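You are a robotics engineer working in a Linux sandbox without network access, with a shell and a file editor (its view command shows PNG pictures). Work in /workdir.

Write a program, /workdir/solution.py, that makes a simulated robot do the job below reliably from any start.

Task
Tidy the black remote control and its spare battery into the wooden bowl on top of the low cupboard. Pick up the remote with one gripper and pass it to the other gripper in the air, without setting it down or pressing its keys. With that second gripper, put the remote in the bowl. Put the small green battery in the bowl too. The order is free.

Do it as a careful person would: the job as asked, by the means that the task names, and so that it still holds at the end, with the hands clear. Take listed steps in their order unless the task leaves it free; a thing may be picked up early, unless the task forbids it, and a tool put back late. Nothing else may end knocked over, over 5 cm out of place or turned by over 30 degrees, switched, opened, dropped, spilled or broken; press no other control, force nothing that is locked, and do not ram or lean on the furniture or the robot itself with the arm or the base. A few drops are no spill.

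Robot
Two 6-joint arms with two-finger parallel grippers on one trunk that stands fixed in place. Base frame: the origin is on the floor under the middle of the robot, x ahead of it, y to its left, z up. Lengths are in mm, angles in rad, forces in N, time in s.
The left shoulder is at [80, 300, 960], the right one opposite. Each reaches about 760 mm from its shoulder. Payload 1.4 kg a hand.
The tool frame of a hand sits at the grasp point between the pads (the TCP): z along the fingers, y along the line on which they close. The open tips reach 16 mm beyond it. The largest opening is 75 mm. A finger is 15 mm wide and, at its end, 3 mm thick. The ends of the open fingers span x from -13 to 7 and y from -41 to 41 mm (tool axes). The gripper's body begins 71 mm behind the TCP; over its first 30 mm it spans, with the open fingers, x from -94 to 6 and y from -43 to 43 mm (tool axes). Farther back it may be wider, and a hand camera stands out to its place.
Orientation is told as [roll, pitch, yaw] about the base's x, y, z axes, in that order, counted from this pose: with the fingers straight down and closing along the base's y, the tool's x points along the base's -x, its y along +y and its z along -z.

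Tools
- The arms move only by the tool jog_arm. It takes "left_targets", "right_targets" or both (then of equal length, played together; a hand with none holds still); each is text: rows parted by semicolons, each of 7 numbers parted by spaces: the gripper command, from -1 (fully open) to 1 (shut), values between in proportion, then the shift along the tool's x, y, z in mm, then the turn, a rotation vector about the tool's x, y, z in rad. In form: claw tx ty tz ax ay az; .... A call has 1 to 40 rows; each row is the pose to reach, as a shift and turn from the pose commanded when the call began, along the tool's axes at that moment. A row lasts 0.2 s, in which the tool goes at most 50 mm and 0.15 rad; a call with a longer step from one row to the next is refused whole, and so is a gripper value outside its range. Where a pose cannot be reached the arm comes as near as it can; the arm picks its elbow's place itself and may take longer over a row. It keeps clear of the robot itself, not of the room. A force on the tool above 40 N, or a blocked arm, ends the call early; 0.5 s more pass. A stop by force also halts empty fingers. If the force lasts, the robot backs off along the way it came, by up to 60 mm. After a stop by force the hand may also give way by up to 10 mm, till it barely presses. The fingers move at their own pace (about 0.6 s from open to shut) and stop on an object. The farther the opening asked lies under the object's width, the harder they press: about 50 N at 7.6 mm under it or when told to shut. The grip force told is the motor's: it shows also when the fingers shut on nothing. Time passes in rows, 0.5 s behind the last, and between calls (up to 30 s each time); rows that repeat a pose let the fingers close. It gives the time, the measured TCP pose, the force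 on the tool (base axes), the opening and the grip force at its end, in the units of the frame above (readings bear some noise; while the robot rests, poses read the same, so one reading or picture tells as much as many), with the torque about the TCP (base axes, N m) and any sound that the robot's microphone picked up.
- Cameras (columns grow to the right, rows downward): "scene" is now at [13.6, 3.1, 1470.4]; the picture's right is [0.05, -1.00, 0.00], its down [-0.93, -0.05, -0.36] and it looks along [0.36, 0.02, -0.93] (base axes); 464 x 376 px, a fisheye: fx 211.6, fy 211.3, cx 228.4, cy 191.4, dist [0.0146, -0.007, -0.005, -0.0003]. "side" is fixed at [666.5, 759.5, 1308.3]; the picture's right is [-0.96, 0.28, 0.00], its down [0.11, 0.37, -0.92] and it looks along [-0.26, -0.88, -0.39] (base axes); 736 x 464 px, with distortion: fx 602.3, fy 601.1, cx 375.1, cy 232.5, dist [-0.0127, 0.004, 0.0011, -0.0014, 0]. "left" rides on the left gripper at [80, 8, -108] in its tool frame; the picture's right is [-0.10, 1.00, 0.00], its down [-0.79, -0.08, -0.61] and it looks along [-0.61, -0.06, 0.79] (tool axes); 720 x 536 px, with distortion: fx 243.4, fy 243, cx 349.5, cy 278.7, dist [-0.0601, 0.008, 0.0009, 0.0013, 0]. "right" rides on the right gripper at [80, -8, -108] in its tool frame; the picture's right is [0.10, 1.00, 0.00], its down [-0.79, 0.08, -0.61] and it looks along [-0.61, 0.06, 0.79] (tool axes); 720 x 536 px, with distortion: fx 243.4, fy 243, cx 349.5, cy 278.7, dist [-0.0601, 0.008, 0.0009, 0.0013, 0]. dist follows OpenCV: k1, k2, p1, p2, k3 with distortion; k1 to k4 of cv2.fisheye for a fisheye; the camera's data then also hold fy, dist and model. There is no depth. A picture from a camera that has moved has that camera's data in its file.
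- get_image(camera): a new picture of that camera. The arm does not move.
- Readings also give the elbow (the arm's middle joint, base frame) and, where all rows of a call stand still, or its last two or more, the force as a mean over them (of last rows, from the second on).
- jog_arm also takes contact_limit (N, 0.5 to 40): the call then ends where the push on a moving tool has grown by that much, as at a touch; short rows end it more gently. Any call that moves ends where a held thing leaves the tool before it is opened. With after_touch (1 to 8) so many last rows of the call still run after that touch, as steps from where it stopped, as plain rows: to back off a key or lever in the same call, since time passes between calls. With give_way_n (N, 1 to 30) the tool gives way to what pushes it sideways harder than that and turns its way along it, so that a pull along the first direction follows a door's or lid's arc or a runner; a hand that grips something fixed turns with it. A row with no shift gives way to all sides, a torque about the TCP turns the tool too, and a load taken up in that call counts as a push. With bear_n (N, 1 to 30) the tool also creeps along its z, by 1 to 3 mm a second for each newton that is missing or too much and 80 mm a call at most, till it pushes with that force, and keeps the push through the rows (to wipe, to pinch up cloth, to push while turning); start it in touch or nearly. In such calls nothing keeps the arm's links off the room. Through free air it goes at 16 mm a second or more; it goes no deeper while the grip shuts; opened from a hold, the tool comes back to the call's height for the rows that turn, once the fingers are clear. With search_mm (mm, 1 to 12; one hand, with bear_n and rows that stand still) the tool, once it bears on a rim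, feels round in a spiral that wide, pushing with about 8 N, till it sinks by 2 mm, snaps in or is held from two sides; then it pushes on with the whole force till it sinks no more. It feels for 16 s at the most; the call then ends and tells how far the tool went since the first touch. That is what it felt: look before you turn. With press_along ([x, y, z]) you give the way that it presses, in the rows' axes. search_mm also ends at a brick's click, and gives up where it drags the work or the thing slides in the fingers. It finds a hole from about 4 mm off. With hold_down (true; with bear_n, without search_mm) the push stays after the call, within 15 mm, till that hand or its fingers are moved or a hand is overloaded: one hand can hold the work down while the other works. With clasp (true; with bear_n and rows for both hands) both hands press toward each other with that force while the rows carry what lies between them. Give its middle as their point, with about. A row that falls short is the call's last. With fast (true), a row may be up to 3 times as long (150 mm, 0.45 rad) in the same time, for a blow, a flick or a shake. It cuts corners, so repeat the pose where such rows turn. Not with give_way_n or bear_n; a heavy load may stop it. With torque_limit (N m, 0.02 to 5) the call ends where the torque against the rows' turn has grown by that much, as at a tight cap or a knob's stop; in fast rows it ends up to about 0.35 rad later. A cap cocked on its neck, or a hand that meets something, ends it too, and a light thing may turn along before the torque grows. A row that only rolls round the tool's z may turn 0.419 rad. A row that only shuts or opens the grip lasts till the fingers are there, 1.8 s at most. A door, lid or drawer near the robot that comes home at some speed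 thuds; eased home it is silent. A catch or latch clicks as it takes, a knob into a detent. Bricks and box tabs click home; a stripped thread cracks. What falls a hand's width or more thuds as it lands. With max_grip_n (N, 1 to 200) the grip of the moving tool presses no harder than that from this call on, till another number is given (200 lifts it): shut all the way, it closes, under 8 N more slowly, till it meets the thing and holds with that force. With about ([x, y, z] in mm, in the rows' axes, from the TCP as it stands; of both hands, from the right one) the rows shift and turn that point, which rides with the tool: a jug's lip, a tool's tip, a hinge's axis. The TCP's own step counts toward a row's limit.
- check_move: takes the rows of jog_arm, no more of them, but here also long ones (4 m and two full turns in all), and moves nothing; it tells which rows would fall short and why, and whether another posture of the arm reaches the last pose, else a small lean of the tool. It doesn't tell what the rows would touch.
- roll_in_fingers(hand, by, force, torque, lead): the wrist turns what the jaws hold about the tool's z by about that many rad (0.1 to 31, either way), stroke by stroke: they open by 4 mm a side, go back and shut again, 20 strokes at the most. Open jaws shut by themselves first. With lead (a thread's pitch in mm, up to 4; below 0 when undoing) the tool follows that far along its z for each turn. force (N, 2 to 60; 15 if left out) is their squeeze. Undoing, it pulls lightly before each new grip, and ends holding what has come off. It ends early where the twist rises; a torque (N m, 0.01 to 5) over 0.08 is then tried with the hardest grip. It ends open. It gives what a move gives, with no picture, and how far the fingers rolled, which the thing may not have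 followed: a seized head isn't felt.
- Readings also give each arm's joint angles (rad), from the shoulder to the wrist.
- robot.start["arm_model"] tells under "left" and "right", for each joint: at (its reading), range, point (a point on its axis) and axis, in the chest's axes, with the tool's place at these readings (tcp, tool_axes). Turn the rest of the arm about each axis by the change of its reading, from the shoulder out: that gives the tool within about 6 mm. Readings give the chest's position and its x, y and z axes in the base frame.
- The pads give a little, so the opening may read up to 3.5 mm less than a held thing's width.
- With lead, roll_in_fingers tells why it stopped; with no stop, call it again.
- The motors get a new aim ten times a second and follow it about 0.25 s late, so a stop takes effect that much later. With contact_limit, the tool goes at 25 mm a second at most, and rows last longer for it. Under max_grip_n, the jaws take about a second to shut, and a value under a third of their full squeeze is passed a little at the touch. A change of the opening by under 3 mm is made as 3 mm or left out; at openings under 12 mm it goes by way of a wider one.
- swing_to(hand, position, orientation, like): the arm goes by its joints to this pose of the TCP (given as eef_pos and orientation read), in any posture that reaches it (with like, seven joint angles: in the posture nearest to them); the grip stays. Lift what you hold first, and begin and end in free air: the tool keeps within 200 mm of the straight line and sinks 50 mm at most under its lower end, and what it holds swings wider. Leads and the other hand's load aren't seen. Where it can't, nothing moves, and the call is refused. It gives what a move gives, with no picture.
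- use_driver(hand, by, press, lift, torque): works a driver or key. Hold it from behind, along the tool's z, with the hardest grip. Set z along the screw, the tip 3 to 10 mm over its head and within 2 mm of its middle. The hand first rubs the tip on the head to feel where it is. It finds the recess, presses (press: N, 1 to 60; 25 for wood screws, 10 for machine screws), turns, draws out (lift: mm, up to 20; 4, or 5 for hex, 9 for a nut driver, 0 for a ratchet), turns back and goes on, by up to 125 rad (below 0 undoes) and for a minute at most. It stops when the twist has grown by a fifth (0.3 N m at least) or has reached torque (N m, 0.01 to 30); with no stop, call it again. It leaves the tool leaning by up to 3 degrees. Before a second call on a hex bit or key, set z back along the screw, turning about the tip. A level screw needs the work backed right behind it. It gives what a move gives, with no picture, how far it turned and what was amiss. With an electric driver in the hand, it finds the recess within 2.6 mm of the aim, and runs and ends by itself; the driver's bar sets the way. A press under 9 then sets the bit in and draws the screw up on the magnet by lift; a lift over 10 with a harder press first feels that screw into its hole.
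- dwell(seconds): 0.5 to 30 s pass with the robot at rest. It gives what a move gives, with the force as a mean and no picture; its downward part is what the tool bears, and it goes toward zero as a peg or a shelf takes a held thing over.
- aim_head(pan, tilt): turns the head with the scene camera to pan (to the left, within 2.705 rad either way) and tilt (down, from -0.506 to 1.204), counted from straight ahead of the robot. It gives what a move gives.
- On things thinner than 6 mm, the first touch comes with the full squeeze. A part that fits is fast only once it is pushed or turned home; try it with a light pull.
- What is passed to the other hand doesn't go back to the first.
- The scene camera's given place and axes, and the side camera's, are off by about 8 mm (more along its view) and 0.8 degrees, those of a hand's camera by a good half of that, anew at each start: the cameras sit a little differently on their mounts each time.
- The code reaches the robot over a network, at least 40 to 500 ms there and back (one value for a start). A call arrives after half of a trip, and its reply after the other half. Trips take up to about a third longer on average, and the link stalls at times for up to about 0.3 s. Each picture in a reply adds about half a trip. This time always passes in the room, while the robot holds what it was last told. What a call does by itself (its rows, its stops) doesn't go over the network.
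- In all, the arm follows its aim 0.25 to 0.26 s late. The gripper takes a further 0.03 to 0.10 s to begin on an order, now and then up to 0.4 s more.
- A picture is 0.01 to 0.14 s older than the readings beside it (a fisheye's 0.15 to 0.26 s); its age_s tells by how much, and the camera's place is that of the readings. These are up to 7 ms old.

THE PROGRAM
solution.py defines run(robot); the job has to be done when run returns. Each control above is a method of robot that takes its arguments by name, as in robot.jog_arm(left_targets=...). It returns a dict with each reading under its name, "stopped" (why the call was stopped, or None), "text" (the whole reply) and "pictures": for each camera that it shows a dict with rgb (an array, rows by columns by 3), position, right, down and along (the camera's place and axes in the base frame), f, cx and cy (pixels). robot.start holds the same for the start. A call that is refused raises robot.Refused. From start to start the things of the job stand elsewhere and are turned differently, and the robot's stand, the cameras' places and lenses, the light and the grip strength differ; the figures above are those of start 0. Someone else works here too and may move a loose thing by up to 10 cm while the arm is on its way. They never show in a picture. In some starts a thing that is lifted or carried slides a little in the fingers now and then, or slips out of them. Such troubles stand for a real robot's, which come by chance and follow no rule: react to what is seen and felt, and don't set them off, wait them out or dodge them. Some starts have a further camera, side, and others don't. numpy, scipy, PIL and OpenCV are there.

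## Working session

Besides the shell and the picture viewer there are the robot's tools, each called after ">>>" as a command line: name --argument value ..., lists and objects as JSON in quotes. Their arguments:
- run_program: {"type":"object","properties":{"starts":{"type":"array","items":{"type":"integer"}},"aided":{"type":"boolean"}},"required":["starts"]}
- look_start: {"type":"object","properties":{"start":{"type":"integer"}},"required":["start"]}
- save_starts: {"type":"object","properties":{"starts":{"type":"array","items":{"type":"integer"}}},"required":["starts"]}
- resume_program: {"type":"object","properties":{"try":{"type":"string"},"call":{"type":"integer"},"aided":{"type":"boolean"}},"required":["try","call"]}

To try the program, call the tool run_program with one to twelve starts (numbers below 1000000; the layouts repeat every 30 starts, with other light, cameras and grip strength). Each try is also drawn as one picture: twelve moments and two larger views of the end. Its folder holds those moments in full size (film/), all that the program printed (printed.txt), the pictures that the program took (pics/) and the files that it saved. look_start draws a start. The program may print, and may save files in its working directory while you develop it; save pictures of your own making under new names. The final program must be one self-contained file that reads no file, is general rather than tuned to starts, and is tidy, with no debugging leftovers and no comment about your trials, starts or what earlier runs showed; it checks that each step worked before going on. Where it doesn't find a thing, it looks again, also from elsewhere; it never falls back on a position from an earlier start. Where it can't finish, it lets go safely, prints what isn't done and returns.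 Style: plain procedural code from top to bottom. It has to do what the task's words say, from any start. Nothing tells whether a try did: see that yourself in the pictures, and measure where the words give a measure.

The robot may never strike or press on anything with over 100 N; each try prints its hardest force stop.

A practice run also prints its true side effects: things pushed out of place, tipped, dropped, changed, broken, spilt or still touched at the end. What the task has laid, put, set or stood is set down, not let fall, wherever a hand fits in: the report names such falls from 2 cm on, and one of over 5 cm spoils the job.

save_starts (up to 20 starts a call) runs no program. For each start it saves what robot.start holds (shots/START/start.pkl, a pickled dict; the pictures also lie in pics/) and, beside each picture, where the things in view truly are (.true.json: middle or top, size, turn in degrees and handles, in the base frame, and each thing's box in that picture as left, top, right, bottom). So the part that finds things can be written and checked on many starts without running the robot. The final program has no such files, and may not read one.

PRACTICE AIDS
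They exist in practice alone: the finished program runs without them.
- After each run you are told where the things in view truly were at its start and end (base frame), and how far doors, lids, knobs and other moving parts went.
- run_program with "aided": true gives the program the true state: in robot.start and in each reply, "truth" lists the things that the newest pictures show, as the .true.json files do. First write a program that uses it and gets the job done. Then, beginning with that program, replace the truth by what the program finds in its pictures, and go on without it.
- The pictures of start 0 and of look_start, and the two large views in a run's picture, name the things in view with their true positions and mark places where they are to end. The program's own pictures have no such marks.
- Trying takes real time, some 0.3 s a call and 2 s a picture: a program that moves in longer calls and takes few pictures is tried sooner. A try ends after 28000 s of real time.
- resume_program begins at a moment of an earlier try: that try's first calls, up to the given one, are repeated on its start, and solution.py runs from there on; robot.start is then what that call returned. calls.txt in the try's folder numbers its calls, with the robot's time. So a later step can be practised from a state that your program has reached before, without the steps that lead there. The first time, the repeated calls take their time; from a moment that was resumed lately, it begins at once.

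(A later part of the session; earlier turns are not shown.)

```bash
cd /workdir && cat src/2_motion.py
```

```text
# ---------------------------------------------------------------- moving

def other(hand):
    return "left" if hand == "right" else "right"


def read_tool(rig, hand):
    rotation = Rotation.from_euler("xyz", rig.now[hand + "_orientation"]).as_matrix() @ attitude()
    return pose_of(rig.now[hand + "_eef_pos"], rotation)


def read_joints(rig, hand):
    return np.delete(np.array(rig.now[hand + "_joint angles"], float), 2)


def read_gap(rig, hand):
    return float(rig.now[hand + "_finger_gap"])


def play(rig, hand, tools):
    """Send tool poses as rows. A call that ends early is a setback."""
    claw = 1 - 2 * rig.opening[hand] / OPEN
    for first in range(0, len(tools), 40):
        batch = tools[first:first + 40]
        steps = [inverse(rig.command[hand]) @ tool for tool in batch]
        rows = "; ".join(" ".join(f"{value:.4f}" for value in (claw, *step[:3, 3], *turn_of(step[:3, :3])))
                         for step in steps)
        rig.now = rig.robot.jog_arm(**{hand + "_targets": rows})
        rig.command[hand] = batch[-1]
        if rig.now["stopped"]:
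            rig.command[hand] = read_tool(rig, hand)
            rig.adrift.add(hand)
            raise Setback(rig.now["stopped"])


def set_opening(rig, hand, opening):
    rig.opening[hand] = float(np.clip(opening, 0, OPEN))
    play(rig, hand, [rig.command[hand]])


def pin_command(rig, hand):
    """Make the commanded pose known again, by an absolute move to where the hand is."""
    tool = read_tool(rig, hand)
    orientation = Rotation.from_matrix(tool[:3, :3] @ attitude()).as_euler("xyz")
    try:
        rig.now = rig.robot.swing_to(hand=hand, position=tool[:3, 3].tolist(), orientation=orientation.tolist())
    except rig.robot.Refused:
        return
    rig.command[hand] = tool
    rig.adrift.discard(hand)


def shares(distance, angle, step):
    """Even fractions of a way, each at most step mm long or a turn to match."""
    count = int(max(distance, angle * 270) / step) + 1
    return np.arange(1, count + 1) / count


def straight(a, b, step):
    """Poses on the straight line from a to b, without a itself."""
    swing = turn_of(b[:3, :3] @ a[:3, :3].T)
    return [pose_of(a[:3, 3] + (b[:3, 3] - a[:3, 3]) * share, turn(*(swing * share)) @ a[:3, :3])
            for share in shares(*apart(a, b), step)]


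def joint_path(hand, stops, step):
    """Joint angles from stop to stop, the tool going at most about step mm from one to the next."""
    path = []
    for a, b in zip(stops, stops[1:]):
        tools = [tool_at(hand, a + (b - a) * share) for share in np.linspace(0, 1, 5)]
        distance, angle = np.max([apart(p, q) for p, q in zip(tools, tools[1:])], axis=0) * 4
        path += [a + (b - a) * share for share in shares(distance, angle, step)]
    return path


def move(rig, hand, *tools, step=20.0):
    """Move through the poses; each joint's command leads by what its friction holds back."""
    stops = [read_joints(rig, hand)] + [joints_for(hand, tool)[0] for tool in tools]
    lead = joints_for(hand, rig.command[hand])[0] - stops[0]
    if hand in rig.adrift:
        stops[0], lead = stops[0] + lead, np.zeros(6)
    rows = []
    for a, b in zip(stops, stops[1:]):
        way = np.sign(b - a) * (np.abs(b - a) > 0.002)
        lead = way * np.clip(way * lead, FRICTION_LAG, 2 * FRICTION_LAG)
        rows += [tool_at(hand, joints + lead) for joints in joint_path(hand, [a, b], step)]
    play(rig, hand, straight(rig.command[hand], rows[0], 36) + rows[1:])


def slide(rig, hand, tool, step=15.0):
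    move(rig, hand, *straight(read_tool(rig, hand), tool, step), step=1.2 * step)


def load_cloud(rig, hand):
    """Points of the hand and of what it holds, in the tool's axes."""
    cloud = hand_cloud(5 * round(read_gap(rig, hand) / 5))
    if rig.held[hand]:
        cloud = np.vstack([cloud, placed(rig.in_hand[hand], BODY[rig.held[hand]])])
    return cloud


def clear_of_things(rig, points, ignore=None):
    """How far the points stay from the robot's stand and from the things on the top."""
    clearance = np.maximum(points[:, 0] - 160, points[:, 2] - 930).min()
    for name, pose in rig.seen.items():
        if name != ignore:
            clearance = min(clearance, bowl_clearance(points, pose[:3, 3]) if name == "bowl"
                            else thing_clearance(points, name, pose))
    return clearance


def lifted_clear(rig, hand, tool, height):
    """The pose raised until the hand and its load are wholly above that height."""
    cloud, high = load_cloud(rig, hand), tool
    for rise in range(5, 250, 10):
        if placed(high, cloud)[:, 2].min() >= height:
            break
        high = raised(hand, tool, rise)
    return high


def travel(rig, hand, goal):
    """Go to a pose in free air: directly if that way is clear, else over the top of things."""
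    if hand in rig.adrift:
        pin_command(rig, hand)
    here, cloud = read_tool(rig, hand), load_cloud(rig, hand)
    other_hand = cKDTree(placed(read_tool(rig, other(hand)), load_cloud(rig, other(hand))))

    def clearance(tool):
        points = placed(tool, cloud)
        return min(points[:, 2].min() - TOP, clear_of_things(rig, points), other_hand.query(points)[0].min() - 15)

    def worst(route):
        stops = [joints_for(hand, tool)[0] for tool in (here, *route)]
        return min(clearance(tool_at(hand, joints)) for joints in joint_path(hand, stops, 15))

    routes = [[goal]]
    for height in (TOP + 60, TOP + 140, TOP + 180):
        up, down = lifted_clear(rig, hand, here, height), lifted_clear(rig, hand, goal, height)
        routes += [[up, goal], [down, goal], [up, down, goal]]
    routes.append([up, parking(hand), down, goal])
    enough = min(30, clearance(here), clearance(goal)) - 4
    route = next((route for route in routes if worst(route) >= enough), None) or max(routes, key=worst)
    move(rig, hand, *route, step=22.0 if rig.held[hand] else 32.0)
    if apart(read_tool(rig, hand), goal)[0] > 18:
        raise Setback(f"the {hand} hand has not got where it was sent")


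def lift(rig, hand, rise):
    here = read_tool(rig, hand)
    move(rig, hand, *(raised(hand, here, rise * share) for share in shares(rise, 0, 18)))


def parking(hand):
    return pose_of([310, 400 * SIDE[hand], 990], attitude(20 * DEG * SIDE[hand], 8 * DEG))


def park(rig, hand):
    if apart(read_tool(rig, hand), parking(hand))[0] > 25:
        travel(rig, hand, parking(hand))
```

```bash
cd /workdir && cat src/3_vision.py
```

```text
# ---------------------------------------------------------------- seeing

def stated_camera(picture):
    return pose_of(picture["position"], np.array([picture["right"], picture["down"], picture["along"]]).T)


def pixels(picture, points):
    """Where points in the camera's axes show in its picture, and whether they do."""
    x, y, z = np.moveaxis(points, -1, 0)
    k, off_axis = picture["dist"], np.hypot(x, y) + 1e-9
    angle = np.arctan2(off_axis, z)
    if picture["model"] == "fisheye":
        scale = angle * (1 + sum(k[i] * angle ** (2 * i + 2) for i in range(4))) / off_axis
        u, v = x * scale, y * scale
    else:
        depth = np.maximum(z, 0.35 * off_axis)
        x, y = x / depth, y / depth
        r2 = x * x + y * y
        scale = 1 + k[0] * r2 + k[1] * r2 ** 2 + k[4] * r2 ** 3
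        u = x * scale + 2 * k[2] * x * y + k[3] * (r2 + 2 * x * x)
        v = y * scale + k[2] * (r2 + 2 * y * y) + 2 * k[3] * x * y
    u, v = u * picture["f"] + picture["cx"], v * picture["fy"] + picture["cy"]
    rows, columns = picture["rgb"].shape[:2]
    return np.stack([u, v], axis=-1), (angle < 66 * DEG) & (u > 2) & (v > 2) & (u < columns - 3) & (v < rows - 3)


def sample(image, at):
    return map_coordinates(image, [at[..., 1], at[..., 0]], order=1, mode="nearest")


def brightness(picture):
    return cv2.GaussianBlur(np.sqrt(picture["rgb"][..., 0].astype(np.float32)), (0, 0), 0.7)


def warmth(picture):
    """High on wood, whether lit or shaded, and low on the battery's green and white."""
    red, green, blue = cv2.split(cv2.GaussianBlur(picture["rgb"].astype(np.float32), (0, 0), 0.7))
    return 10 * np.clip(np.minimum((red - blue) / (red + blue + 20), 0.2 + 2 * (red - green) / (red + green + 20)), 0.03, 0.4)


def edge_field(picture, name):
    """An image that is low on the thing and high on what is likely to be round it."""
    if name == "bowl":
        return np.maximum(brightness(picture), 15.2 - 1.6 * warmth(picture))
    return warmth(picture) if name == "battery" else brightness(picture)


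def nudged(pose, change):
    return pose @ pose_of(change[:3], turn(*change[3:]))


def fit_outline(picture, field, hidden, pose, outline, spread, trials):
    """Fit a body's pose in the camera's axes so that its outline lies on steps up in the field.

    outline(pose) gives points on the outline, and beside each a point just outside the body.
    spread is how far each of the six coordinates is expected to be off; trials are changes
    to try first. Gives the pose and the share of the visible outline that was found.
    """
    def drawn(at, points, beside):
        edge, shown = pixels(picture, placed(at, points))
        return edge, unit(pixels(picture, placed(at, beside))[0] - edge + 1e-9), shown & (sample(hidden, edge) < 0.5)

    def contrast(change):
        edge, normal, shown = drawn(nudged(pose, change), *first)
        step = np.clip(sample(field, edge + 3 * normal) - sample(field, edge - 3 * normal), -1, 2.5)
        return np.where(shown, step, 0.8).mean() - 0.01 * np.sum((change / spread) ** 2)

    first = outline(pose)
    change = max(trials, key=contrast)
    for reach in (7, 5, 3, 2):
        points, beside = outline(nudged(pose, change))
        edge, normal, shown = drawn(nudged(pose, change), points, beside)
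        if shown.sum() < 12:
            return pose, 0.0
        offsets = np.arange(-reach - 1, reach + 1.1, 0.5)
        across = edge[:, None] + offsets[:, None] * normal[:, None]
        profile = sample(field, across)
        steps = (profile[:, 4:] - profile[:, :-4]) * (sample(hidden, across[:, 2:-2]) < 0.5)
        peak = np.maximum(steps - 0.7 * steps.max(axis=1, keepdims=True), 0) + 1e-9
        target = edge + normal * (peak @ offsets[2:-2] / peak.sum(axis=1))[:, None]
        weight = shown * np.clip(steps.max(axis=1) / 1.2, 0, 1)

        def misses(change):
            return np.sum((pixels(picture, placed(nudged(pose, change), points))[0] - target) * normal, axis=1)

        change = least_squares(lambda c: np.r_[weight * misses(c) / 1.2, c / spread], change,
                               x_scale=spread, loss="soft_l1").x
    matched = (weight > 0.4) & (np.abs(misses(change)) < 1.6)
    return nudged(pose, change), matched.sum() / max(shown.sum(), 0.45 * len(shown))


def shifts(xs, ys, zs=(0,), yaws=(0,), pitches=(0,)):
    return [np.array([x, y, z, 0, pitch * DEG, yaw * DEG]) for x, y, z, yaw, pitch in product(xs, ys, zs, yaws, pitches)]


def finger_outline(_):
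    points, beside = [], []
    for side in (-1, 1):
        tip, kink, shoulder = np.array([(8.0, 39.2, 12.3), (8.3, 43.7, -14.4), (8.5, 58.5, -50)]) * [1, side, 1]
        back = np.array([(-6.4, 36.7, 10), (-35.5, 38.2, -23)]) * [1, side, 1]
        for a, b, count, away in ((tip, kink, 6, side), (kink, shoulder, 10, side), (*back, 10, -side)):
            along = a + np.linspace(0.1, 0.9, count)[:, None] * (b - a)
            points += list(along)
            beside += list(along + [0, 0.5 * away, 0])
        points += [tip - [0, 0.8 * side, 0]] * 2
        beside += [tip - [0, 0.8 * side, -0.5]] * 2
    return np.array(points), np.array(beside)


def thing_outline(name):
    corners = CORNERS[name]

    def outline(pose):
        eye = inverse(pose)[:3, 3]
        ahead = unit(corners.mean(axis=0) - eye)
        sideways = np.linalg.svd(ahead[None])[2][1:]
        flat = (corners - eye) @ sideways.T / np.maximum((corners - eye) @ ahead, 1)[:, None]
        loop = corners[ConvexHull(flat).vertices]
        loop = np.vstack([loop, loop[:1]])
        seen_length = np.linalg.norm(np.diff(unit(loop - eye), axis=0), axis=1)
        stations = np.r_[0, np.cumsum(seen_length)]
        at = (np.arange(100) + 0.5) / 100 * stations[-1]
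        points = np.array([np.interp(at, stations, coordinate) for coordinate in loop.T]).T
        normal = unit(np.cross(np.diff(loop, axis=0)[np.searchsorted(stations, at) - 1], points - eye))
        return points, points - 0.5 * normal * np.sign(normal @ ahead)[:, None]

    return outline


def calibrate(rig, hand, picture):
    """Find how the hand's camera sits on its mount from its picture of the open fingers."""
    grid = np.arange(-12, 12.1, 2)
    tool, found = fit_outline(picture, brightness(picture), np.zeros(picture["rgb"].shape[:2]),
                              inverse(stated_camera(picture)) @ read_tool(rig, hand), finger_outline,
                              np.array([6, 6, 6, 0.3 * DEG, 0.3 * DEG, 0.3 * DEG]), shifts(grid, grid, grid))
    if found > rig.mount_quality[hand]:
        rig.mount[hand], rig.mount_quality[hand] = inverse(tool), found


def look(rig, camera):
    """A new picture with its camera's pose, and a mask of what the hands cover in it."""
    picture = rig.robot.get_image(camera=camera)["pictures"][camera]
    if camera in HANDS and rig.mount_quality[camera] < 0.85 and read_gap(rig, camera) > OPEN - 1:
        calibrate(rig, camera, picture)
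    pose = read_tool(rig, camera) @ rig.mount[camera] if camera in HANDS else stated_camera(picture)
    view = SimpleNamespace(picture=picture, pose=pose, hidden=np.zeros(picture["rgb"].shape[:2], np.float32))
    for hand in HANDS:
        for part in hand_parts(read_gap(rig, hand)):
            hide(view, placed(read_tool(rig, hand), part), 4 if hand == camera else 6)
    return view


def hide(view, corners, margin):
    at, shown = pixels(view.picture, placed(inverse(view.pose), corners))
    if shown.any():
        hull = cv2.convexHull(at.round().astype(np.int32))
        cv2.fillConvexPoly(view.hidden, hull, 1)
        cv2.polylines(view.hidden, [hull], True, 1, 2 * margin)


def top_view(view, height, cell):
    """The picture laid on a level plane: each cell's place, and what kind of surface shows there."""
    x, y = np.meshgrid(np.arange(*AREA[:2], cell), np.arange(*AREA[2:], cell), indexing="ij")
    places = np.stack([x, y, np.full_like(x, height)], axis=-1)
    at, shown = pixels(view.picture, placed(inverse(view.pose), places))
    shown &= (sample(view.hidden, at) < 0.5) & (unit(places - view.pose[:3, 3])[..., 2] < -0.2)
    rgb = cv2.GaussianBlur(view.picture["rgb"].astype(np.float32), (0, 0), 0.6)
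    colours = np.array([sample(rgb[..., channel], at) + 8 for channel in range(3)])
    red, green, blue = colours
    orange = shown & (red > 1.3 * blue) & (green > 0.62 * red) & (green < 0.95 * red) & (green > 1.1 * blue)
    wood = np.percentile(colours[:, orange], 70, axis=1) if orange.sum() > 100 else np.array([180.0, 140.0, 90.0])
    red, green, blue = colours / wood[:, None, None]
    dark = shown & (red < 0.55) & (green < 0.55)
    beside_black = cv2.dilate((dark & (blue > 1.4 * red)).astype(np.uint8), stencil(cell, 30, 30, None).astype(np.uint8))
    return SimpleNamespace(
        places=places, shown=shown, cell=cell,
        wood=orange & (red > 0.7),
        bowl=orange & (red < 0.72),
        remote=dark & (beside_black > 0),
        battery=shown & (green > 1.25 * red) & (blue < 1.25 * green) & (green > 0.25))


def stencil(cell, length, width, yaw):
    """A mask for a rectangle at that yaw, or for a disc if there is no yaw."""
    half = int(np.hypot(length, width) / 2 / cell) + 1
    x, y = np.mgrid[-half:half + 1, -half:half + 1] * cell
    if yaw is None:
        return (np.hypot(x, y) <= length / 2).astype(np.float32)
    along, across = x * np.cos(yaw) + y * np.sin(yaw), y * np.cos(yaw) - x * np.sin(yaw)
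    return ((np.abs(along) <= length / 2) & (np.abs(across) <= width / 2)).astype(np.float32)


def spot(view, name, near=None, within=np.inf):
    """A rough pose of the thing where it rests on the top, or None."""
    flat = top_view(view, REST_Z[name], 2.0 if name == "battery" else 4.0)
    match = getattr(flat, name).astype(np.float32)
    length, width, border = {"remote": (180, 48, 50), "battery": (34, 14, 40), "bowl": (215, 215, 130)}[name]
    layers = np.dstack([match, flat.shown, (flat.wood | flat.bowl if name == "battery" else flat.wood)])
    allowed = np.linalg.norm(flat.places[..., :2] - (0 if near is None else near[:2]), axis=-1) <= within
    best = (0.45, None)
    for yaw in [None] if name == "bowl" else np.arange(0, 180, 10) * DEG:
        inner, outer = stencil(flat.cell, length, width, yaw), stencil(flat.cell, length + border, width + border, yaw)
        core, whole = (cv2.filter2D(layers, -1, mask, borderType=cv2.BORDER_CONSTANT) for mask in (inner, outer))
        rim = whole - core
        filled_in = core[..., 0] / np.maximum(core[..., 1], 0.55 * inner.sum())
        around = rim / np.maximum(rim[..., 1:2], 0.4 * (outer.sum() - inner.sum()))
        score = allowed * (filled_in * np.minimum(1, 0.3 + 1.2 * around[..., 2]) - 0.8 * around[..., 0])
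        cell = np.unravel_index(score.argmax(), score.shape)
        if score[cell] > best[0]:
            best = (score[cell], pose_of(flat.places[cell], turn(z=yaw or 0.0)))
    return best[1]


def measure(view, name, guess, spread, trials):
    """The thing's pose fitted to its outline, and the share of the outline that was found."""
    spread = np.array(spread, float) * [1, 1, 1, DEG, DEG, DEG]
    pose, found = fit_outline(view.picture, edge_field(view.picture, name), view.hidden, inverse(view.pose) @ guess,
                              thing_outline(name), spread, trials)
    return view.pose @ pose, found


def locate(view, name, before=None, by_hand=False):
    """The pose of a thing that rests on the top, or None. A hand's camera may be out of level."""
    height, lean = (2, 3) if by_hand else (1, 0.1)
    spread, trials = {
        "remote": ((25, 25, height, lean, lean, 10), shifts(range(-16, 17, 4), range(-8, 9, 2), yaws=(-6, -3, 0, 3, 6))),
        "battery": ((20, 20, 0.7, 0.1, 0.1, 15), shifts(range(-12, 13, 3), range(-4, 5, 1), yaws=(-8, -4, 0, 4, 8))),
        "bowl": ((30, 30, height, lean, lean, 0.1), shifts(range(-24, 25, 3), range(-24, 25, 3),
                                                          (-12, -6, 0, 6, 12) if by_hand else (0,))),
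    }[name]
    guesses = [spot(view, name) if before is None else spot(view, name, before[:3, 3], 160), before]
    fits = [measure(view, name, guess, spread, trials) for guess in guesses if guess is not None]
    pose, found = max(fits, key=lambda fit: fit[1], default=(None, 0.0))
    if found < (0.4 if name == "bowl" else 0.7 if before is None else 0.5):
        return None
    return pose @ pose_of(rotation=turn(z=np.pi)) if before is not None and pose[:3, 0] @ before[:3, 0] < 0 else pose
```

```bash
cd /workdir && cat src/4_plan.py
```

```text
# ---------------------------------------------------------------- planning

def lack(value, wanted):
    """A cost for falling short of what is wanted."""
    return max(wanted - value, 0.0) ** 2


def cheapest(cost, starts, steps):
    """The parameters of the lowest cost, searched from the most promising starts."""
    starts = sorted((np.array(start, float) for start in starts), key=cost)[:3]
    fits = [minimize(cost, start, method="Nelder-Mead",
                     options={"initial_simplex": np.vstack([start, start + np.diag(steps)]), "maxfev": 400})
            for start in starts]
    return min(fits, key=lambda fit: fit.fun).x


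def hover(tool, distance):
    """The pose from which the hand comes in: partly back along its fingers, partly up."""
    return shifted(tool, distance * unit(np.array([0, 0, 1.0]) - tool[:3, 2]))


def grip_on(name, along, yaw, tilt, roll=0):
    """The tool's pose in a thing's axes, that far behind its middle, the tips level with its underside."""
    heading = turn(z=yaw * DEG)[:, 0]
    axes = attitude(yaw * DEG, tilt * DEG, roll * DEG)
    position = -along * heading - axes @ PINCH
    position[2] = -HEIGHT[name] / 2 - (box((-3, 8), (-WIDTH[name] / 2, WIDTH[name] / 2), (15,)) @ axes[2]).min()
    return pose_of(position, axes)


def grip_options(name, to_pass):
    """Ways to take a lying thing, each with its cost. A remote to be passed is taken close to one end."""
    if name == "battery":
        return [(grip_on(name, 0, side + skew, tilt, roll), (skew / 18) ** 2 + (tilt / 35) ** 2 + (roll / 16) ** 2)
                for side, skew, tilt, roll in product((0, 180), (-30, -15, 0, 15, 30), range(-15, 46, 10), range(-30, 31, 6))
                if abs(roll) < 25 or tilt < 30]
    along, tilts, best = (68, (34, 38, 42, 46), 37) if to_pass else (53, (5, 15, 25, 35), 22)
    return [(grip_on(name, along, side, tilt, roll), ((tilt - best) / 10) ** 2 + (roll / 5) ** 2)
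            for side, tilt, roll in product((0, 180), tilts, (-9, -5, 0, 5, 9))]


def opening_for(name, grip):
    """How far the fingers open to come down round a thing; less if they lean sideways."""
    along, _, up = np.abs(grip[:3, 1])
    return OPEN if name == "remote" else WIDTH[name] + 30 * along + max(26 - 30 * up, 13)


def squared_up(grip):
    """A thing's pose in the tool's axes once the shut fingers have turned it square to them."""
    in_hand = inverse(grip)
    along = unit(in_hand[:3, 0] * [1, 0, 1])
    across = np.array([0, np.sign(in_hand[1, 1]), 0])
    return pose_of(in_hand[:3, 3], np.column_stack([along, across, np.cross(along, across)]))


def plan_grip(rig, hand, name):
    """The cost of the best grip that is in reach and clear of the other things, and that grip or None."""
    best = (np.inf, None)
    for grip, cost in sorted(grip_options(name, hand == GIVER), key=lambda option: option[1]):
        tool = rig.seen[name] @ grip
        if cost >= best[0]:
            break
        reach = min(spare_reach(hand, tool), spare_reach(hand, hover(tool, HOVER_FAR)) + 4)
        if reach < 5:
            continue
        cloud = hand_cloud(5 * round(opening_for(name, grip) / 5))
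        room = min(clear_of_things(rig, placed(hover(tool, distance), cloud), name) for distance in (0, HOVER_FAR / 2))
        cost += lack(reach, 25) / 80 + lack(room, 35) / 100
        if room > 8 and cost < best[0]:
            best = (cost, grip)
    return best


def plan_in_bowl(rig, hand, name):
    """The tool's pose for laying what it holds in the bowl, or None; and the height left to fall."""
    middle, grip = rig.seen["bowl"][:3, 3], inverse(rig.in_hand[hand])
    cloud = hand_cloud(5 * round(read_gap(rig, hand) / 5) + RELEASE)
    tips, rest = cloud[cloud[:, 2] > -8], cloud[cloud[:, 2] <= -8]
    corners = box((-LENGTH[name] / 2, LENGTH[name] / 2), (-WIDTH[name] / 2, WIDTH[name] / 2), (-HEIGHT[name] / 2, HEIGHT[name] / 2))

    def tool_for(x, y, z, yaw, slope, roll):
        return pose_of(middle + [x, y, z], turn(z=yaw * DEG) @ turn(y=slope * DEG) @ turn(x=roll * DEG)) @ grip

    def margins(tool):
        load = placed(tool @ rig.in_hand[hand], corners)
        return SimpleNamespace(
            reach=min(spare_reach(hand, tool), spare_reach(hand, shifted(tool, [0, 0, 55]))),
            rest=bowl_clearance(placed(tool, rest), middle, True), tips=bowl_clearance(placed(tool, tips), middle, True),
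            ends=bowl_clearance(load.reshape(2, 4, 3), middle, True),
            top=load[:, 2].max() - middle[2])

    def cost(values):
        x, y, z, _, slope, roll = values
        margin = margins(tool_for(*values))
        common = (lack(margin.reach, 20) / 15 + lack(margin.rest, 18) / 10 + lack(margin.tips, 2)
                  + lack(min(margin.ends), 0) + 8 * lack(min(margin.reach, margin.rest), 7))
        if name == "battery":
            return common + ((z - depth) / 5) ** 2 + (x * x + y * y) / 400 + (slope / 25) ** 2 + (roll / 25) ** 2
        return (common + np.sum(margin.ends ** 2) + (x * x + y * y) / 60 + lack(-margin.top, 12) / 10
                + (slope / 10) ** 2 + (roll / 5) ** 2)

    depth, leans = IN_BOWL_Z[name], (-30, -15, 0, 15, 30) if name == "battery" else (0,)
    starts = [(0, 0, depth + 4, yaw, slope, roll) for yaw, slope, roll in product(range(0, 360, 20), leans, leans)]
    tool = tool_for(*cheapest(cost, starts, (12, 12, 5, 20, 8, 8)))
    margin = margins(tool)
    fall = (tool @ rig.in_hand[hand])[2, 3] - middle[2] - depth
    return (tool, fall) if margin.reach > 3 and margin.rest > 3 and fall < 35 else (None, np.inf)


def taking_grip(rig, remote):
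    """The second hand's grip on the end of the remote that the first hand leaves free."""
    given = inverse(remote) @ read_tool(rig, GIVER)
    return shifted(grip_on("remote", 53, 180 * (given[0, 3] < 0), 25), [0, 0, -6])


def plan_meeting(rig):
    """The remote's pose for the pass: low, over the bare top, and in easy reach of both hands."""
    given = inverse(rig.in_hand[GIVER])
    taken = taking_grip(rig, read_tool(rig, GIVER) @ rig.in_hand[GIVER])
    cloud = np.vstack([placed(given, hand_cloud(OPEN)), placed(taken, hand_cloud(OPEN)), BODY["remote"]])

    def remote_at(x, y, z, yaw):
        return pose_of([x, y, z], turn(z=yaw * DEG))

    def cost(values):
        remote = remote_at(*values)
        reach = min(spare_reach(hand, hover(remote @ grip, distance))
                    for hand, grip in ((GIVER, given), (TAKER, taken)) for distance in (0, HOVER_FAR))
        body = placed(remote, BODY["remote"])
        beside_bowl = np.linalg.norm((body - rig.seen["bowl"][:3, 3])[:, :2], axis=1).min() - BOWL_OUTSIDE[-1, 0]
        return (lack(reach, 30) / 20 + lack(clear_of_things(rig, placed(remote, cloud)), 45) / 20
                + lack(beside_bowl, 35) / 60 + lack(body[:, 0].min(), 440) / 150
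                + lack(values[2], TOP + 70) / 20 + ((values[2] - TOP - 70) / 40) ** 2)

    starts = product((470,), range(-180, 181, 60), (TOP + 80,), range(0, 360, 30))
    return remote_at(*cheapest(cost, starts, (20, 30, 20, 15)))


def plan_set_down(rig, hand):
    """The tool's pose for laying its load on the top, in both hands' reach and pointing away from the edge."""
    name, grip = rig.held[hand], inverse(rig.in_hand[hand])

    def load_at(x, y, yaw):
        return pose_of([x, y, REST_Z[name]], turn(z=yaw * DEG))

    def cost(values):
        load = load_at(*values)
        fetched = load @ grip_on(name, 0, 180 * (load[0, 0] < 0), 20)
        reach = min(spare_reach(hand, hover(load @ grip, HOVER_FAR)), spare_reach(hand, load @ grip),
                    spare_reach(other(hand), hover(fetched, HOVER_FAR)))
        points = [placed(load, BODY[name]), placed(load @ grip, hand_cloud(OPEN)), placed(fetched, hand_cloud(OPEN))]
        return (lack(reach, 25) / 20 + lack(clear_of_things(rig, np.vstack(points)), 40) / 30
                + lack(values[0], 490) / 150 + 20 * load[1, 0] ** 2)

    return load_at(*cheapest(cost, product((480,), range(-120, 121, 40), range(0, 360, 30)), (20, 30, 20))) @ grip


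def plan_hook(rig, hand, name):
    """A pose of the shut fingers behind a thing, to draw it nearer from; or None."""
    pose = rig.seen[name]
    out = outward(hand, pose[:3, 3])
    along, across, _ = np.abs(out @ pose[:3, :3]) + 1e-6
    best = (np.inf, None)
    for end, lean, spin in product((-58, 58) if name == "remote" else (0,), (15, 25, 35, 45), (-75, -40, 0, 40, 75)):
        behind = min((LENGTH[name] / 2 - abs(end)) / along, WIDTH[name] / 2 / across) + 12 + HEIGHT[name] * lean / 60
        axes = attitude(bearing(hand, pose[:3, 3]), lean * DEG) @ turn(z=spin * DEG)
        tip = placed(pose, [end, 0, 7 - HEIGHT[name] / 2]) + behind * out
        tool = pose_of(tip - 15 * axes[:, 2], axes)
        reach = spare_reach(hand, shifted(tool, [0, 0, HOVER_NEAR]))
        cost = lack(reach, 20) / 20 + (lean / 20) ** 2 + (spin / 40) ** 2
        if reach > 3 and cost < best[0] and clear_of_things(rig, placed(tool, hand_cloud(0)), name) > 12:
            best = (cost, tool)
    return best[1]
```

```bash
cd /workdir && cat src/5_task.py
```

```text
# ---------------------------------------------------------------- finding

def holder(rig, name):
    return next((hand for hand in HANDS if rig.held[hand] == name), None)


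def from_bowl(rig, pose):
    """The level offset of a pose from the bowl's middle."""
    return (pose[:3, 3] - rig.seen["bowl"][:3, 3]) * [1, 1, 0]


def rise_over(rig, hand, place):
    """Hold the open hand high, so that its camera shows a place and what stands round it."""
    set_opening(rig, hand, OPEN)
    x, y, _ = place - 70 * outward(hand, place)
    travel(rig, hand, raised(hand, pose_of([x, y, 1000], attitude(bearing(hand, place), 10 * DEG)), 0))


def follow(rig, hand, *names):
    """Measure resting things anew with the hand's camera. Tells whether they are about where they were.

    A small difference comes from the arm's readings, and so carries the other things along.
    """
    view = look(rig, hand)
    if rig.held[hand]:
        hide(view, placed(read_tool(rig, hand) @ rig.in_hand[hand], CORNERS[rig.held[hand]]), 8)
    poses = {name: locate(view, name, rig.seen[name], by_hand=True) for name in names}
    for name in names:
        if poses[name] is None:
            raise Setback(f"the {name} is not where it was")
    steady = all(np.all(np.less(apart(poses[name], rig.seen[name]), (40, 20 * DEG))) for name in names)
    drift = steady * (poses[names[0]] - rig.seen[names[0]])[:3, 3] * [1, 1, 0]
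    rig.seen = {name: shifted(pose, drift) for name, pose in rig.seen.items()} | poses
    return steady


def look_in_bowl(rig, hand, name):
    """A thing is done with once enough of its colour shows inside the bowl."""
    view = look(rig, hand)
    bowl = locate(view, "bowl", rig.seen["bowl"], by_hand=True)
    if bowl is not None:
        rig.seen["bowl"] = bowl
    middle = rig.seen["bowl"][:3, 3]
    flat = top_view(view, middle[2] + IN_BOWL_Z[name] + HEIGHT[name] / 2, 2.0)
    inside = np.linalg.norm(flat.places[..., :2] - middle[:2], axis=-1) < (75 if name == "battery" else 100)
    share = np.sum(getattr(flat, name) & inside) * flat.cell ** 2 / (LENGTH[name] * WIDTH[name])
    if share > (0.2 if name == "battery" else 0.45):
        rig.done.add(name)


def missing(rig, names):
    return [name for name in names if name not in rig.seen and name not in rig.done and not holder(rig, name)]


def note_things(rig, camera):
    """Note where missing things stand on the top. What shows within the bowl's round is not on the top."""
    view = look(rig, camera)
    for name in missing(rig, ("bowl", *LENGTH)):
        pose = locate(view, name, by_hand=camera in HANDS)
        if pose is None or "bowl" in rig.seen and np.linalg.norm(from_bowl(rig, pose)) < 65 + LENGTH[name] / 4:
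            continue
        rig.seen[name] = pose


def survey(rig, name):
    """Find the bowl and a thing: with the head camera, then in the bowl, then with the hands' cameras."""
    needed = ("bowl", name)
    if not missing(rig, needed):
        return
    for hand in HANDS:
        park(rig, hand)
    for pan, tilt in ((0.05, 0.97), (-0.3, 0.85), (0.35, 1.15)):
        rig.now = rig.robot.aim_head(pan=pan, tilt=tilt)
        rig.now = rig.robot.dwell(seconds=0.5)
        note_things(rig, "scene")
        if not missing(rig, needed):
            return
    if "bowl" in rig.seen and not rig.held["left"]:
        rise_over(rig, "left", rig.seen["bowl"][:3, 3])
        look_in_bowl(rig, "left", name)
    for hand, x, y in LOOKOUTS:
        if missing(rig, needed) and not rig.held[hand]:
            park(rig, other(hand))
            rise_over(rig, hand, np.array([x, y, TOP]))
            note_things(rig, hand)
    if missing(rig, needed):
        raise Setback("cannot find the " + " and the ".join(missing(rig, needed)))


# ---------------------------------------------------------------- handling

def gap_fits(rig, hand, name):
    return abs(read_gap(rig, hand) - WIDTH[name]) < 6


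def check_grip(rig, hand):
    if not gap_fits(rig, hand, rig.held[hand]):
        raise Setback(f"the {hand} hand has lost the {rig.held[hand]}")


def pick(rig, hand, name):
    """Hover over a lying thing, aim twice, grip it and lift it. Breaks off if it lies elsewhere."""
    for distance in (HOVER_FAR, HOVER_NEAR):
        grip = plan_grip(rig, hand, name)[1]
        if grip is None:
            return
        set_opening(rig, hand, opening_for(name, grip))
        travel(rig, hand, hover(rig.seen[name] @ grip, distance))
        if not follow(rig, hand, name):
            return
    tool = rig.seen.pop(name) @ grip
    slide(rig, hand, shifted(tool, [0, 0, 4]), step=12)
    slide(rig, hand, shifted(tool, [0, 0, -PRESS]), step=6)
    set_opening(rig, hand, 0)
    if not gap_fits(rig, hand, name):
        raise Setback(f"the {hand} hand missed the {name}")
    rig.held[hand], rig.in_hand[hand] = name, squared_up(grip)
    slide(rig, hand, hover(read_tool(rig, hand), 50))
    check_grip(rig, hand)


def draw_nearer(rig, hand, name):
    """Draw a thing that cannot be gripped where it lies towards the robot, with the shut fingers."""
    set_opening(rig, hand, 0)
    for aimed in (False, True):
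        tool = plan_hook(rig, hand, name)
        if tool is None:
            raise Setback(f"the {name} is out of reach")
        travel(rig, hand, shifted(tool, [0, 0, HOVER_NEAR]))
        if not aimed and not follow(rig, hand, name):
            return
    out = outward(hand, rig.seen.pop(name)[:3, 3])
    slide(rig, hand, tool, step=8)
    slide(rig, hand, shifted(tool, -90 * out), step=5)
    slide(rig, hand, shifted(read_tool(rig, hand), 8 * out))
    lift(rig, hand, 60)


def fetch(rig, hand, name):
    """Look at a thing from above, and at the bowl too if that is near; then pick it up or draw it in."""
    park(rig, other(hand))
    offset = from_bowl(rig, rig.seen[name])
    near = np.linalg.norm(offset) < 320
    rise_over(rig, hand, rig.seen[name][:3, 3] - 0.3 * near * offset)
    if not follow(rig, hand, *((name, "bowl") if near else (name,))):
        return
    if plan_grip(rig, hand, name)[1] is not None:
        pick(rig, hand, name)
    else:
        draw_nearer(rig, hand, name)


def let_go(rig, hand, rise):
    set_opening(rig, hand, read_gap(rig, hand) + RELEASE + 2)
    rig.held[hand] = None
    lift(rig, hand, rise)


def set_down(rig, hand):
    tool = plan_set_down(rig, hand)
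    travel(rig, hand, hover(tool, HOVER_NEAR))
    check_grip(rig, hand)
    slide(rig, hand, shifted(tool, [0, 0, -2]), step=10)
    let_go(rig, hand, 60)


def gauge_remote(rig, hand):
    """Measure how the remote sits in the hand that holds it. Tells whether that is about as before."""
    tool, before = read_tool(rig, hand), rig.in_hand[hand]
    pose, found = measure(look(rig, hand), "remote", tool @ before, (10, 2, 6, 2, 10, 2),
                          shifts(range(-16, 17, 4), (-2, 0, 2), (-4, 0, 4), (-2, 0, 2), range(-20, 21, 4)))
    square_to_fingers = abs(pose[:3, 1] @ tool[:3, 1]) > np.cos(6 * DEG)
    if found > 0.5 and square_to_fingers:
        rig.in_hand[hand] = inverse(tool) @ pose
    return np.all(np.less(apart(rig.in_hand[hand], before), (10, 7 * DEG)))


def pass_remote(rig):
    """Pass the remote from the first hand to the second, in the air."""
    park(rig, TAKER)
    gauge_remote(rig, GIVER)
    travel(rig, GIVER, plan_meeting(rig) @ inverse(rig.in_hand[GIVER]))
    check_grip(rig, GIVER)
    remote = read_tool(rig, GIVER) @ rig.in_hand[GIVER]
    grip = taking_grip(rig, remote)
    set_opening(rig, TAKER, OPEN)
    travel(rig, TAKER, hover(remote @ grip, HOVER_FAR))
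    for distance in (HOVER_NEAR, 0):
        remote, found = measure(look(rig, TAKER), "remote", remote, (15, 15, 12, 4, 6, 6),
                                shifts(range(-20, 21, 5), range(-21, 22, 3), (-12, 0, 12), (-6, -3, 0, 3, 6)))
        if found < 0.5:
            raise Setback("the second hand does not see the remote")
        check_grip(rig, GIVER)
        slide(rig, TAKER, hover(remote @ grip, distance), step=10)
    set_opening(rig, TAKER, 0)
    if not gap_fits(rig, TAKER, "remote"):
        raise Setback("the second hand missed the remote")
    rig.held[GIVER], rig.held[TAKER], rig.passed = None, "remote", True
    rig.in_hand[TAKER] = squared_up(inverse(remote) @ read_tool(rig, TAKER))
    set_opening(rig, GIVER, OPEN)
    slide(rig, GIVER, hover(read_tool(rig, GIVER), 60))
    check_grip(rig, TAKER)
    park(rig, GIVER)


def lay_in_bowl(rig, hand, name):
    """Carry the load over the bowl, aim, lower it, let go and look. Breaks off if the bowl or the load has moved."""
    tool = plan_in_bowl(rig, hand, name)[0]
    if tool is None:
        raise Setback("the bowl is out of reach")
    lying = shifted(tool @ rig.in_hand[hand], -rig.seen["bowl"][:3, 3])
    travel(rig, hand, lifted_clear(rig, hand, tool, REST_Z["bowl"] + 25))
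    check_grip(rig, hand)
    if name == "remote" and not gauge_remote(rig, hand) or not follow(rig, hand, "bowl"):
        return
    tool = rig.seen["bowl"] @ lying @ inverse(rig.in_hand[hand])
    depth = read_tool(rig, hand)[2, 3] - tool[2, 3]
    move(rig, hand, *(raised(hand, tool, depth * (1 - share)) for share in (0, *shares(depth, 0, 12))))
    check_grip(rig, hand)
    if read_tool(rig, hand)[2, 3] > tool[2, 3] + 18:
        raise Setback(f"the {name} does not go down into the bowl")
    let_go(rig, hand, depth + 20)
    set_opening(rig, hand, OPEN)
    look_in_bowl(rig, hand, name)


# ---------------------------------------------------------------- the job

def battery_step(rig):
    """The next step for the battery. If the hand that has it cannot reach into the bowl, the other takes over."""
    hand = holder(rig, "battery")
    if hand is None:
        place = rig.seen["battery"][:3, 3]
        hand = min(HANDS, key=lambda hand: (plan_grip(rig, hand, "battery")[0] + 5 * (hand == GIVER),
                                            np.linalg.norm(place - SHOULDER[hand])))
        fetch(rig, hand, "battery")
    elif hand == GIVER and plan_in_bowl(rig, hand, "battery")[1] > 13:
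        set_down(rig, hand)
    else:
        lay_in_bowl(rig, hand, "battery")


def remote_step(rig):
    """The next step for the remote. Once passed, it does not go back to the first hand."""
    hand = holder(rig, "remote")
    if hand is None:
        fetch(rig, TAKER if rig.passed else GIVER, "remote")
    elif hand == GIVER:
        pass_remote(rig)
    else:
        lay_in_bowl(rig, hand, "remote")


def advance(rig, name):
    survey(rig, name)
    if name not in rig.done:
        {"battery": battery_step, "remote": remote_step}[name](rig)


def recover(rig):
    """Forget what may have moved, and bring the hands up into free air, the empty ones first."""
    rig.seen = {}
    for hand in HANDS:
        if rig.held[hand] and not gap_fits(rig, hand, rig.held[hand]):
            rig.held[hand] = None
    for hand in sorted(HANDS, key=lambda hand: bool(rig.held[hand])):
        if not rig.held[hand] and rig.opening[hand] == 0:
            set_opening(rig, hand, read_gap(rig, hand) + RELEASE)
        lift(rig, hand, max(REST_Z["bowl"] + 70 - read_tool(rig, hand)[2, 3], 1))


def withdraw(rig):
    """Lay down whatever is still held, and take the hands away."""
    for hand in HANDS:
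        if rig.held[hand]:
            survey(rig, "bowl")
            set_down(rig, hand)
        park(rig, hand)


def attempt(rig, step, *arguments):
    """Tells whether a step went through."""
    try:
        step(rig, *arguments)
    except (Setback, rig.robot.Refused) as trouble:
        print(f"Setback: {trouble}")
        return False
    return True


def start_up(robot):
    rig = SimpleNamespace(robot=robot, now=robot.start, adrift=set(HANDS), opening=dict.fromkeys(HANDS, OPEN),
                          held=dict.fromkeys(HANDS), in_hand={}, seen={}, done=set(), passed=False,
                          command={}, mount={}, mount_quality=dict.fromkeys(HANDS, -1.0))
    for hand in HANDS:
        rig.command[hand] = read_tool(rig, hand)
        calibrate(rig, hand, robot.start["pictures"][hand])
    return rig


def run(robot):
    rig = start_up(robot)
    attempt(rig, recover)
    for name in ("battery", "remote"):
        setbacks = 0
        for _ in range(MOST_STEPS):
            if not attempt(rig, advance, name):
                setbacks += 1
                attempt(rig, recover)
            if name in rig.done or setbacks == MOST_SETBACKS:
                break
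        for _ in range(3):
            if attempt(rig, withdraw):
                break
            attempt(rig, recover)
    for name in LENGTH:
        print(f"The {name} is in the bowl." if name in rig.done else f"Not done: the {name} is not in the bowl.")
```

```bash
cd /workdir && cat dev/wrap.py && cat dev/t25.py && ls runs | tail -30
```

```text
# ======================= development wrapper
import pickle, traceback, copy
np.set_printoptions(precision=1, suppress=True, linewidth=200)
_LOG = []
_NAMES = {'remote control': 'remote', 'rechargeable battery': 'battery', 'wooden salad bowl': 'bowl'}
_S = SimpleNamespace(n=0, truth={}, rig=None, t=0, out=[])
def _say(*a):
    _S.out.append(' '.join(str(x) for x in ('#%d' % _S.n, '%.0fs' % _S.t) + a))
def _note(r):
    for t in r.get('truth') or []:
        if t['name'] in _NAMES: _S.truth[_NAMES[t['name']]] = dict(t, n=_S.n)
        elif 'key' in t['name']: _S.truth[t['name']] = dict(t, n=_S.n)
    if 'time_s' in r: _S.t = r['time_s']
class _Rob:
    def __init__(s, r): s.r = r; s.start = r.start; s.Refused = r.Refused; _note(r.start)
    def __getattr__(s, name):
        def call(**kw):
            try: r = getattr(s.r, name)(**kw)
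            except s.r.Refused as e:
                _S.n += 1; _say('REFUSED', name, str(e)[:200]); raise
            _S.n += 1; _note(r)
            rr = {k: v for k, v in r.items() if k not in ('pictures', 'truth')}
            _LOG.append(('call', _S.n, name, kw, rr))
            if r.get('stopped'): _say('STOPPED', r['stopped'])
            for line in r.get('text', '').splitlines():
                if any(w in line.lower() for w in ('short', 'sound', 'thud', 'click', 'itself', 'heard', 'note')): _say('TEXT', line[:300])
            return r
        return call
def _f(T): 
    y, p, r = Rotation.from_matrix(T[:3, :3]).as_euler('ZYX', degrees=True)
    return '(%.0f %.0f %.0f y%.0f p%.1f r%.1f)' % (*T[:3, 3], y, p, r)
def _t(name):
    t = _S.truth.get(name)
    return '' if not t else 'true%s %s y%s t%s' % ('' if t['n'] == _S.n else '@%d' % t['n'], [round(v) for v in t['centre']], None if t.get('yaw') is None else round(t['yaw'] + 90), t.get('tilt'))
def _state(rig): return copy.deepcopy({k: v for k, v in vars(rig).items() if k not in ('robot', 'now')} | {'now': {k: v for k, v in rig.now.items() if k not in ('pictures', 'truth', 'text')}})
def _wrap(name, after=None, before=None):
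    f = globals()[name]
    def g(*a, **k):
        if before: before(*a, **k)
        r = f(*a, **k)
        if after: after(r, *a, **k)
        return r
    globals()[name] = g
def _looked(v, rig, camera):
    v.n = _S.n
    _LOG.append(('look', _S.n, camera, {k: x if k != 'rgb' else cv2.imencode('.png', x)[1] for k, x in v.picture.items()}, v.pose, _state(rig), copy.deepcopy(_S.truth)))
def _measured(r, view, name, guess, spread, trials):
    _LOG.append(('measure', view.n, name, guess, r[0], r[1], np.packbits(view.hidden > 0.5)))
    _say('  measure', name, _f(r[0]), 'found %.2f' % r[1], _t(name))
def _moved(r, rig, hand, *tools, **k):
    T = read_tool(rig, hand)
    _say('    move', hand, _f(pose_of(T[:3, 3], T[:3, :3] @ attitude())), 'err', T[:3, 3] - tools[-1][:3, 3], '%.1fdeg' % (apart(T, tools[-1])[1] / DEG), 'F', np.array(rig.now[hand + '_wrist_force']), 'gap', read_gap(rig, hand))
_wrap('look', _looked); _wrap('measure', _measured); _wrap('move', _moved)
_wrap('set_opening', lambda r, rig, hand, o: _say('    open', hand, round(o), 'gap', read_gap(rig, hand), 'force', rig.now[hand + '_grasp_force'], 'z %.0f' % read_tool(rig, hand)[2, 3]))
_wrap('look_in_bowl', lambda r, rig, v, name: _say('  in_bowl', name, name in rig.done, _t(name)))
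_wrap('calibrate', lambda r, rig, hand, p: _say('  calibrate', hand, '%.2f' % rig.mount_quality[hand], rig.mount[hand][:3, 3]))
for _n in _STEPS if '_STEPS' in globals() else ('fetch', 'pick', 'withdraw', 'set_down', 'draw_nearer', 'pass_remote', 'lay_in_bowl', 'recover', 'let_go'):
    if _n in globals(): _wrap(_n, before=lambda rig, *a, _n=_n, **k: _say(_n.upper(), *[x for x in a if isinstance(x, str)]))
_print = print
def print(*a): _say('PRINT', *a); _print(*a)
_run = run
def run(robot):
    try: _run(_Rob(robot))
    except Exception: _say('CRASH', traceback.format_exc()); _print('CRASH', traceback.format_exc()[-600:])
    finally:
        pickle.dump(_LOG, open('log.pkl', 'wb')); open('trace.txt', 'w').write('\n'.join(_S.out) + '\n')
from lib import *
import sys
for run in runs(sys.argv[1]):
    ls=looks(run); out=[]
    last={}
    for l in ls:
        rig=SimpleNamespace(**l.state)
        for name in ('remote','battery','bowl'):
            t=l.truth.get(name)
            if not t or t['n']!=l.n: continue
            c=np.array(t['centre']); h=next((h for h in HANDS if rig.held[h]==name),None)
            if h: c=placed(inverse(read_tool(rig,h)),c)
            if name in last and last[name][0]==h and np.linalg.norm(c-last[name][1])>(4 if h else 3) and not (not h and name in last and name!='bowl' and l.n-last[name][2]>0 and np.linalg.norm(c[:2]-np.array(l.truth['bowl']['centre'])[:2])<60):
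                out.append('%s#%d-%d %s %s'%(name,last[name][2],l.n,h or '',(c-last[name][1]).round().astype(int)))
            last[name]=(h,c,l.n)
    print(run,'; '.join(out))
010_start22
011_start10
011_start2
011_start26
011_start27
011_start29
011_start9
012_start36
012_start37
012_start38
012_start42
012_start43
012_start44
012_start46
012_start47
012_start48
012_start49
012_start50
012_start51
013_start2
013_start34
013_start42
013_start48
013_start49
013_start52
013_start53
013_start54
013_start55
013_start58
014_start48
```

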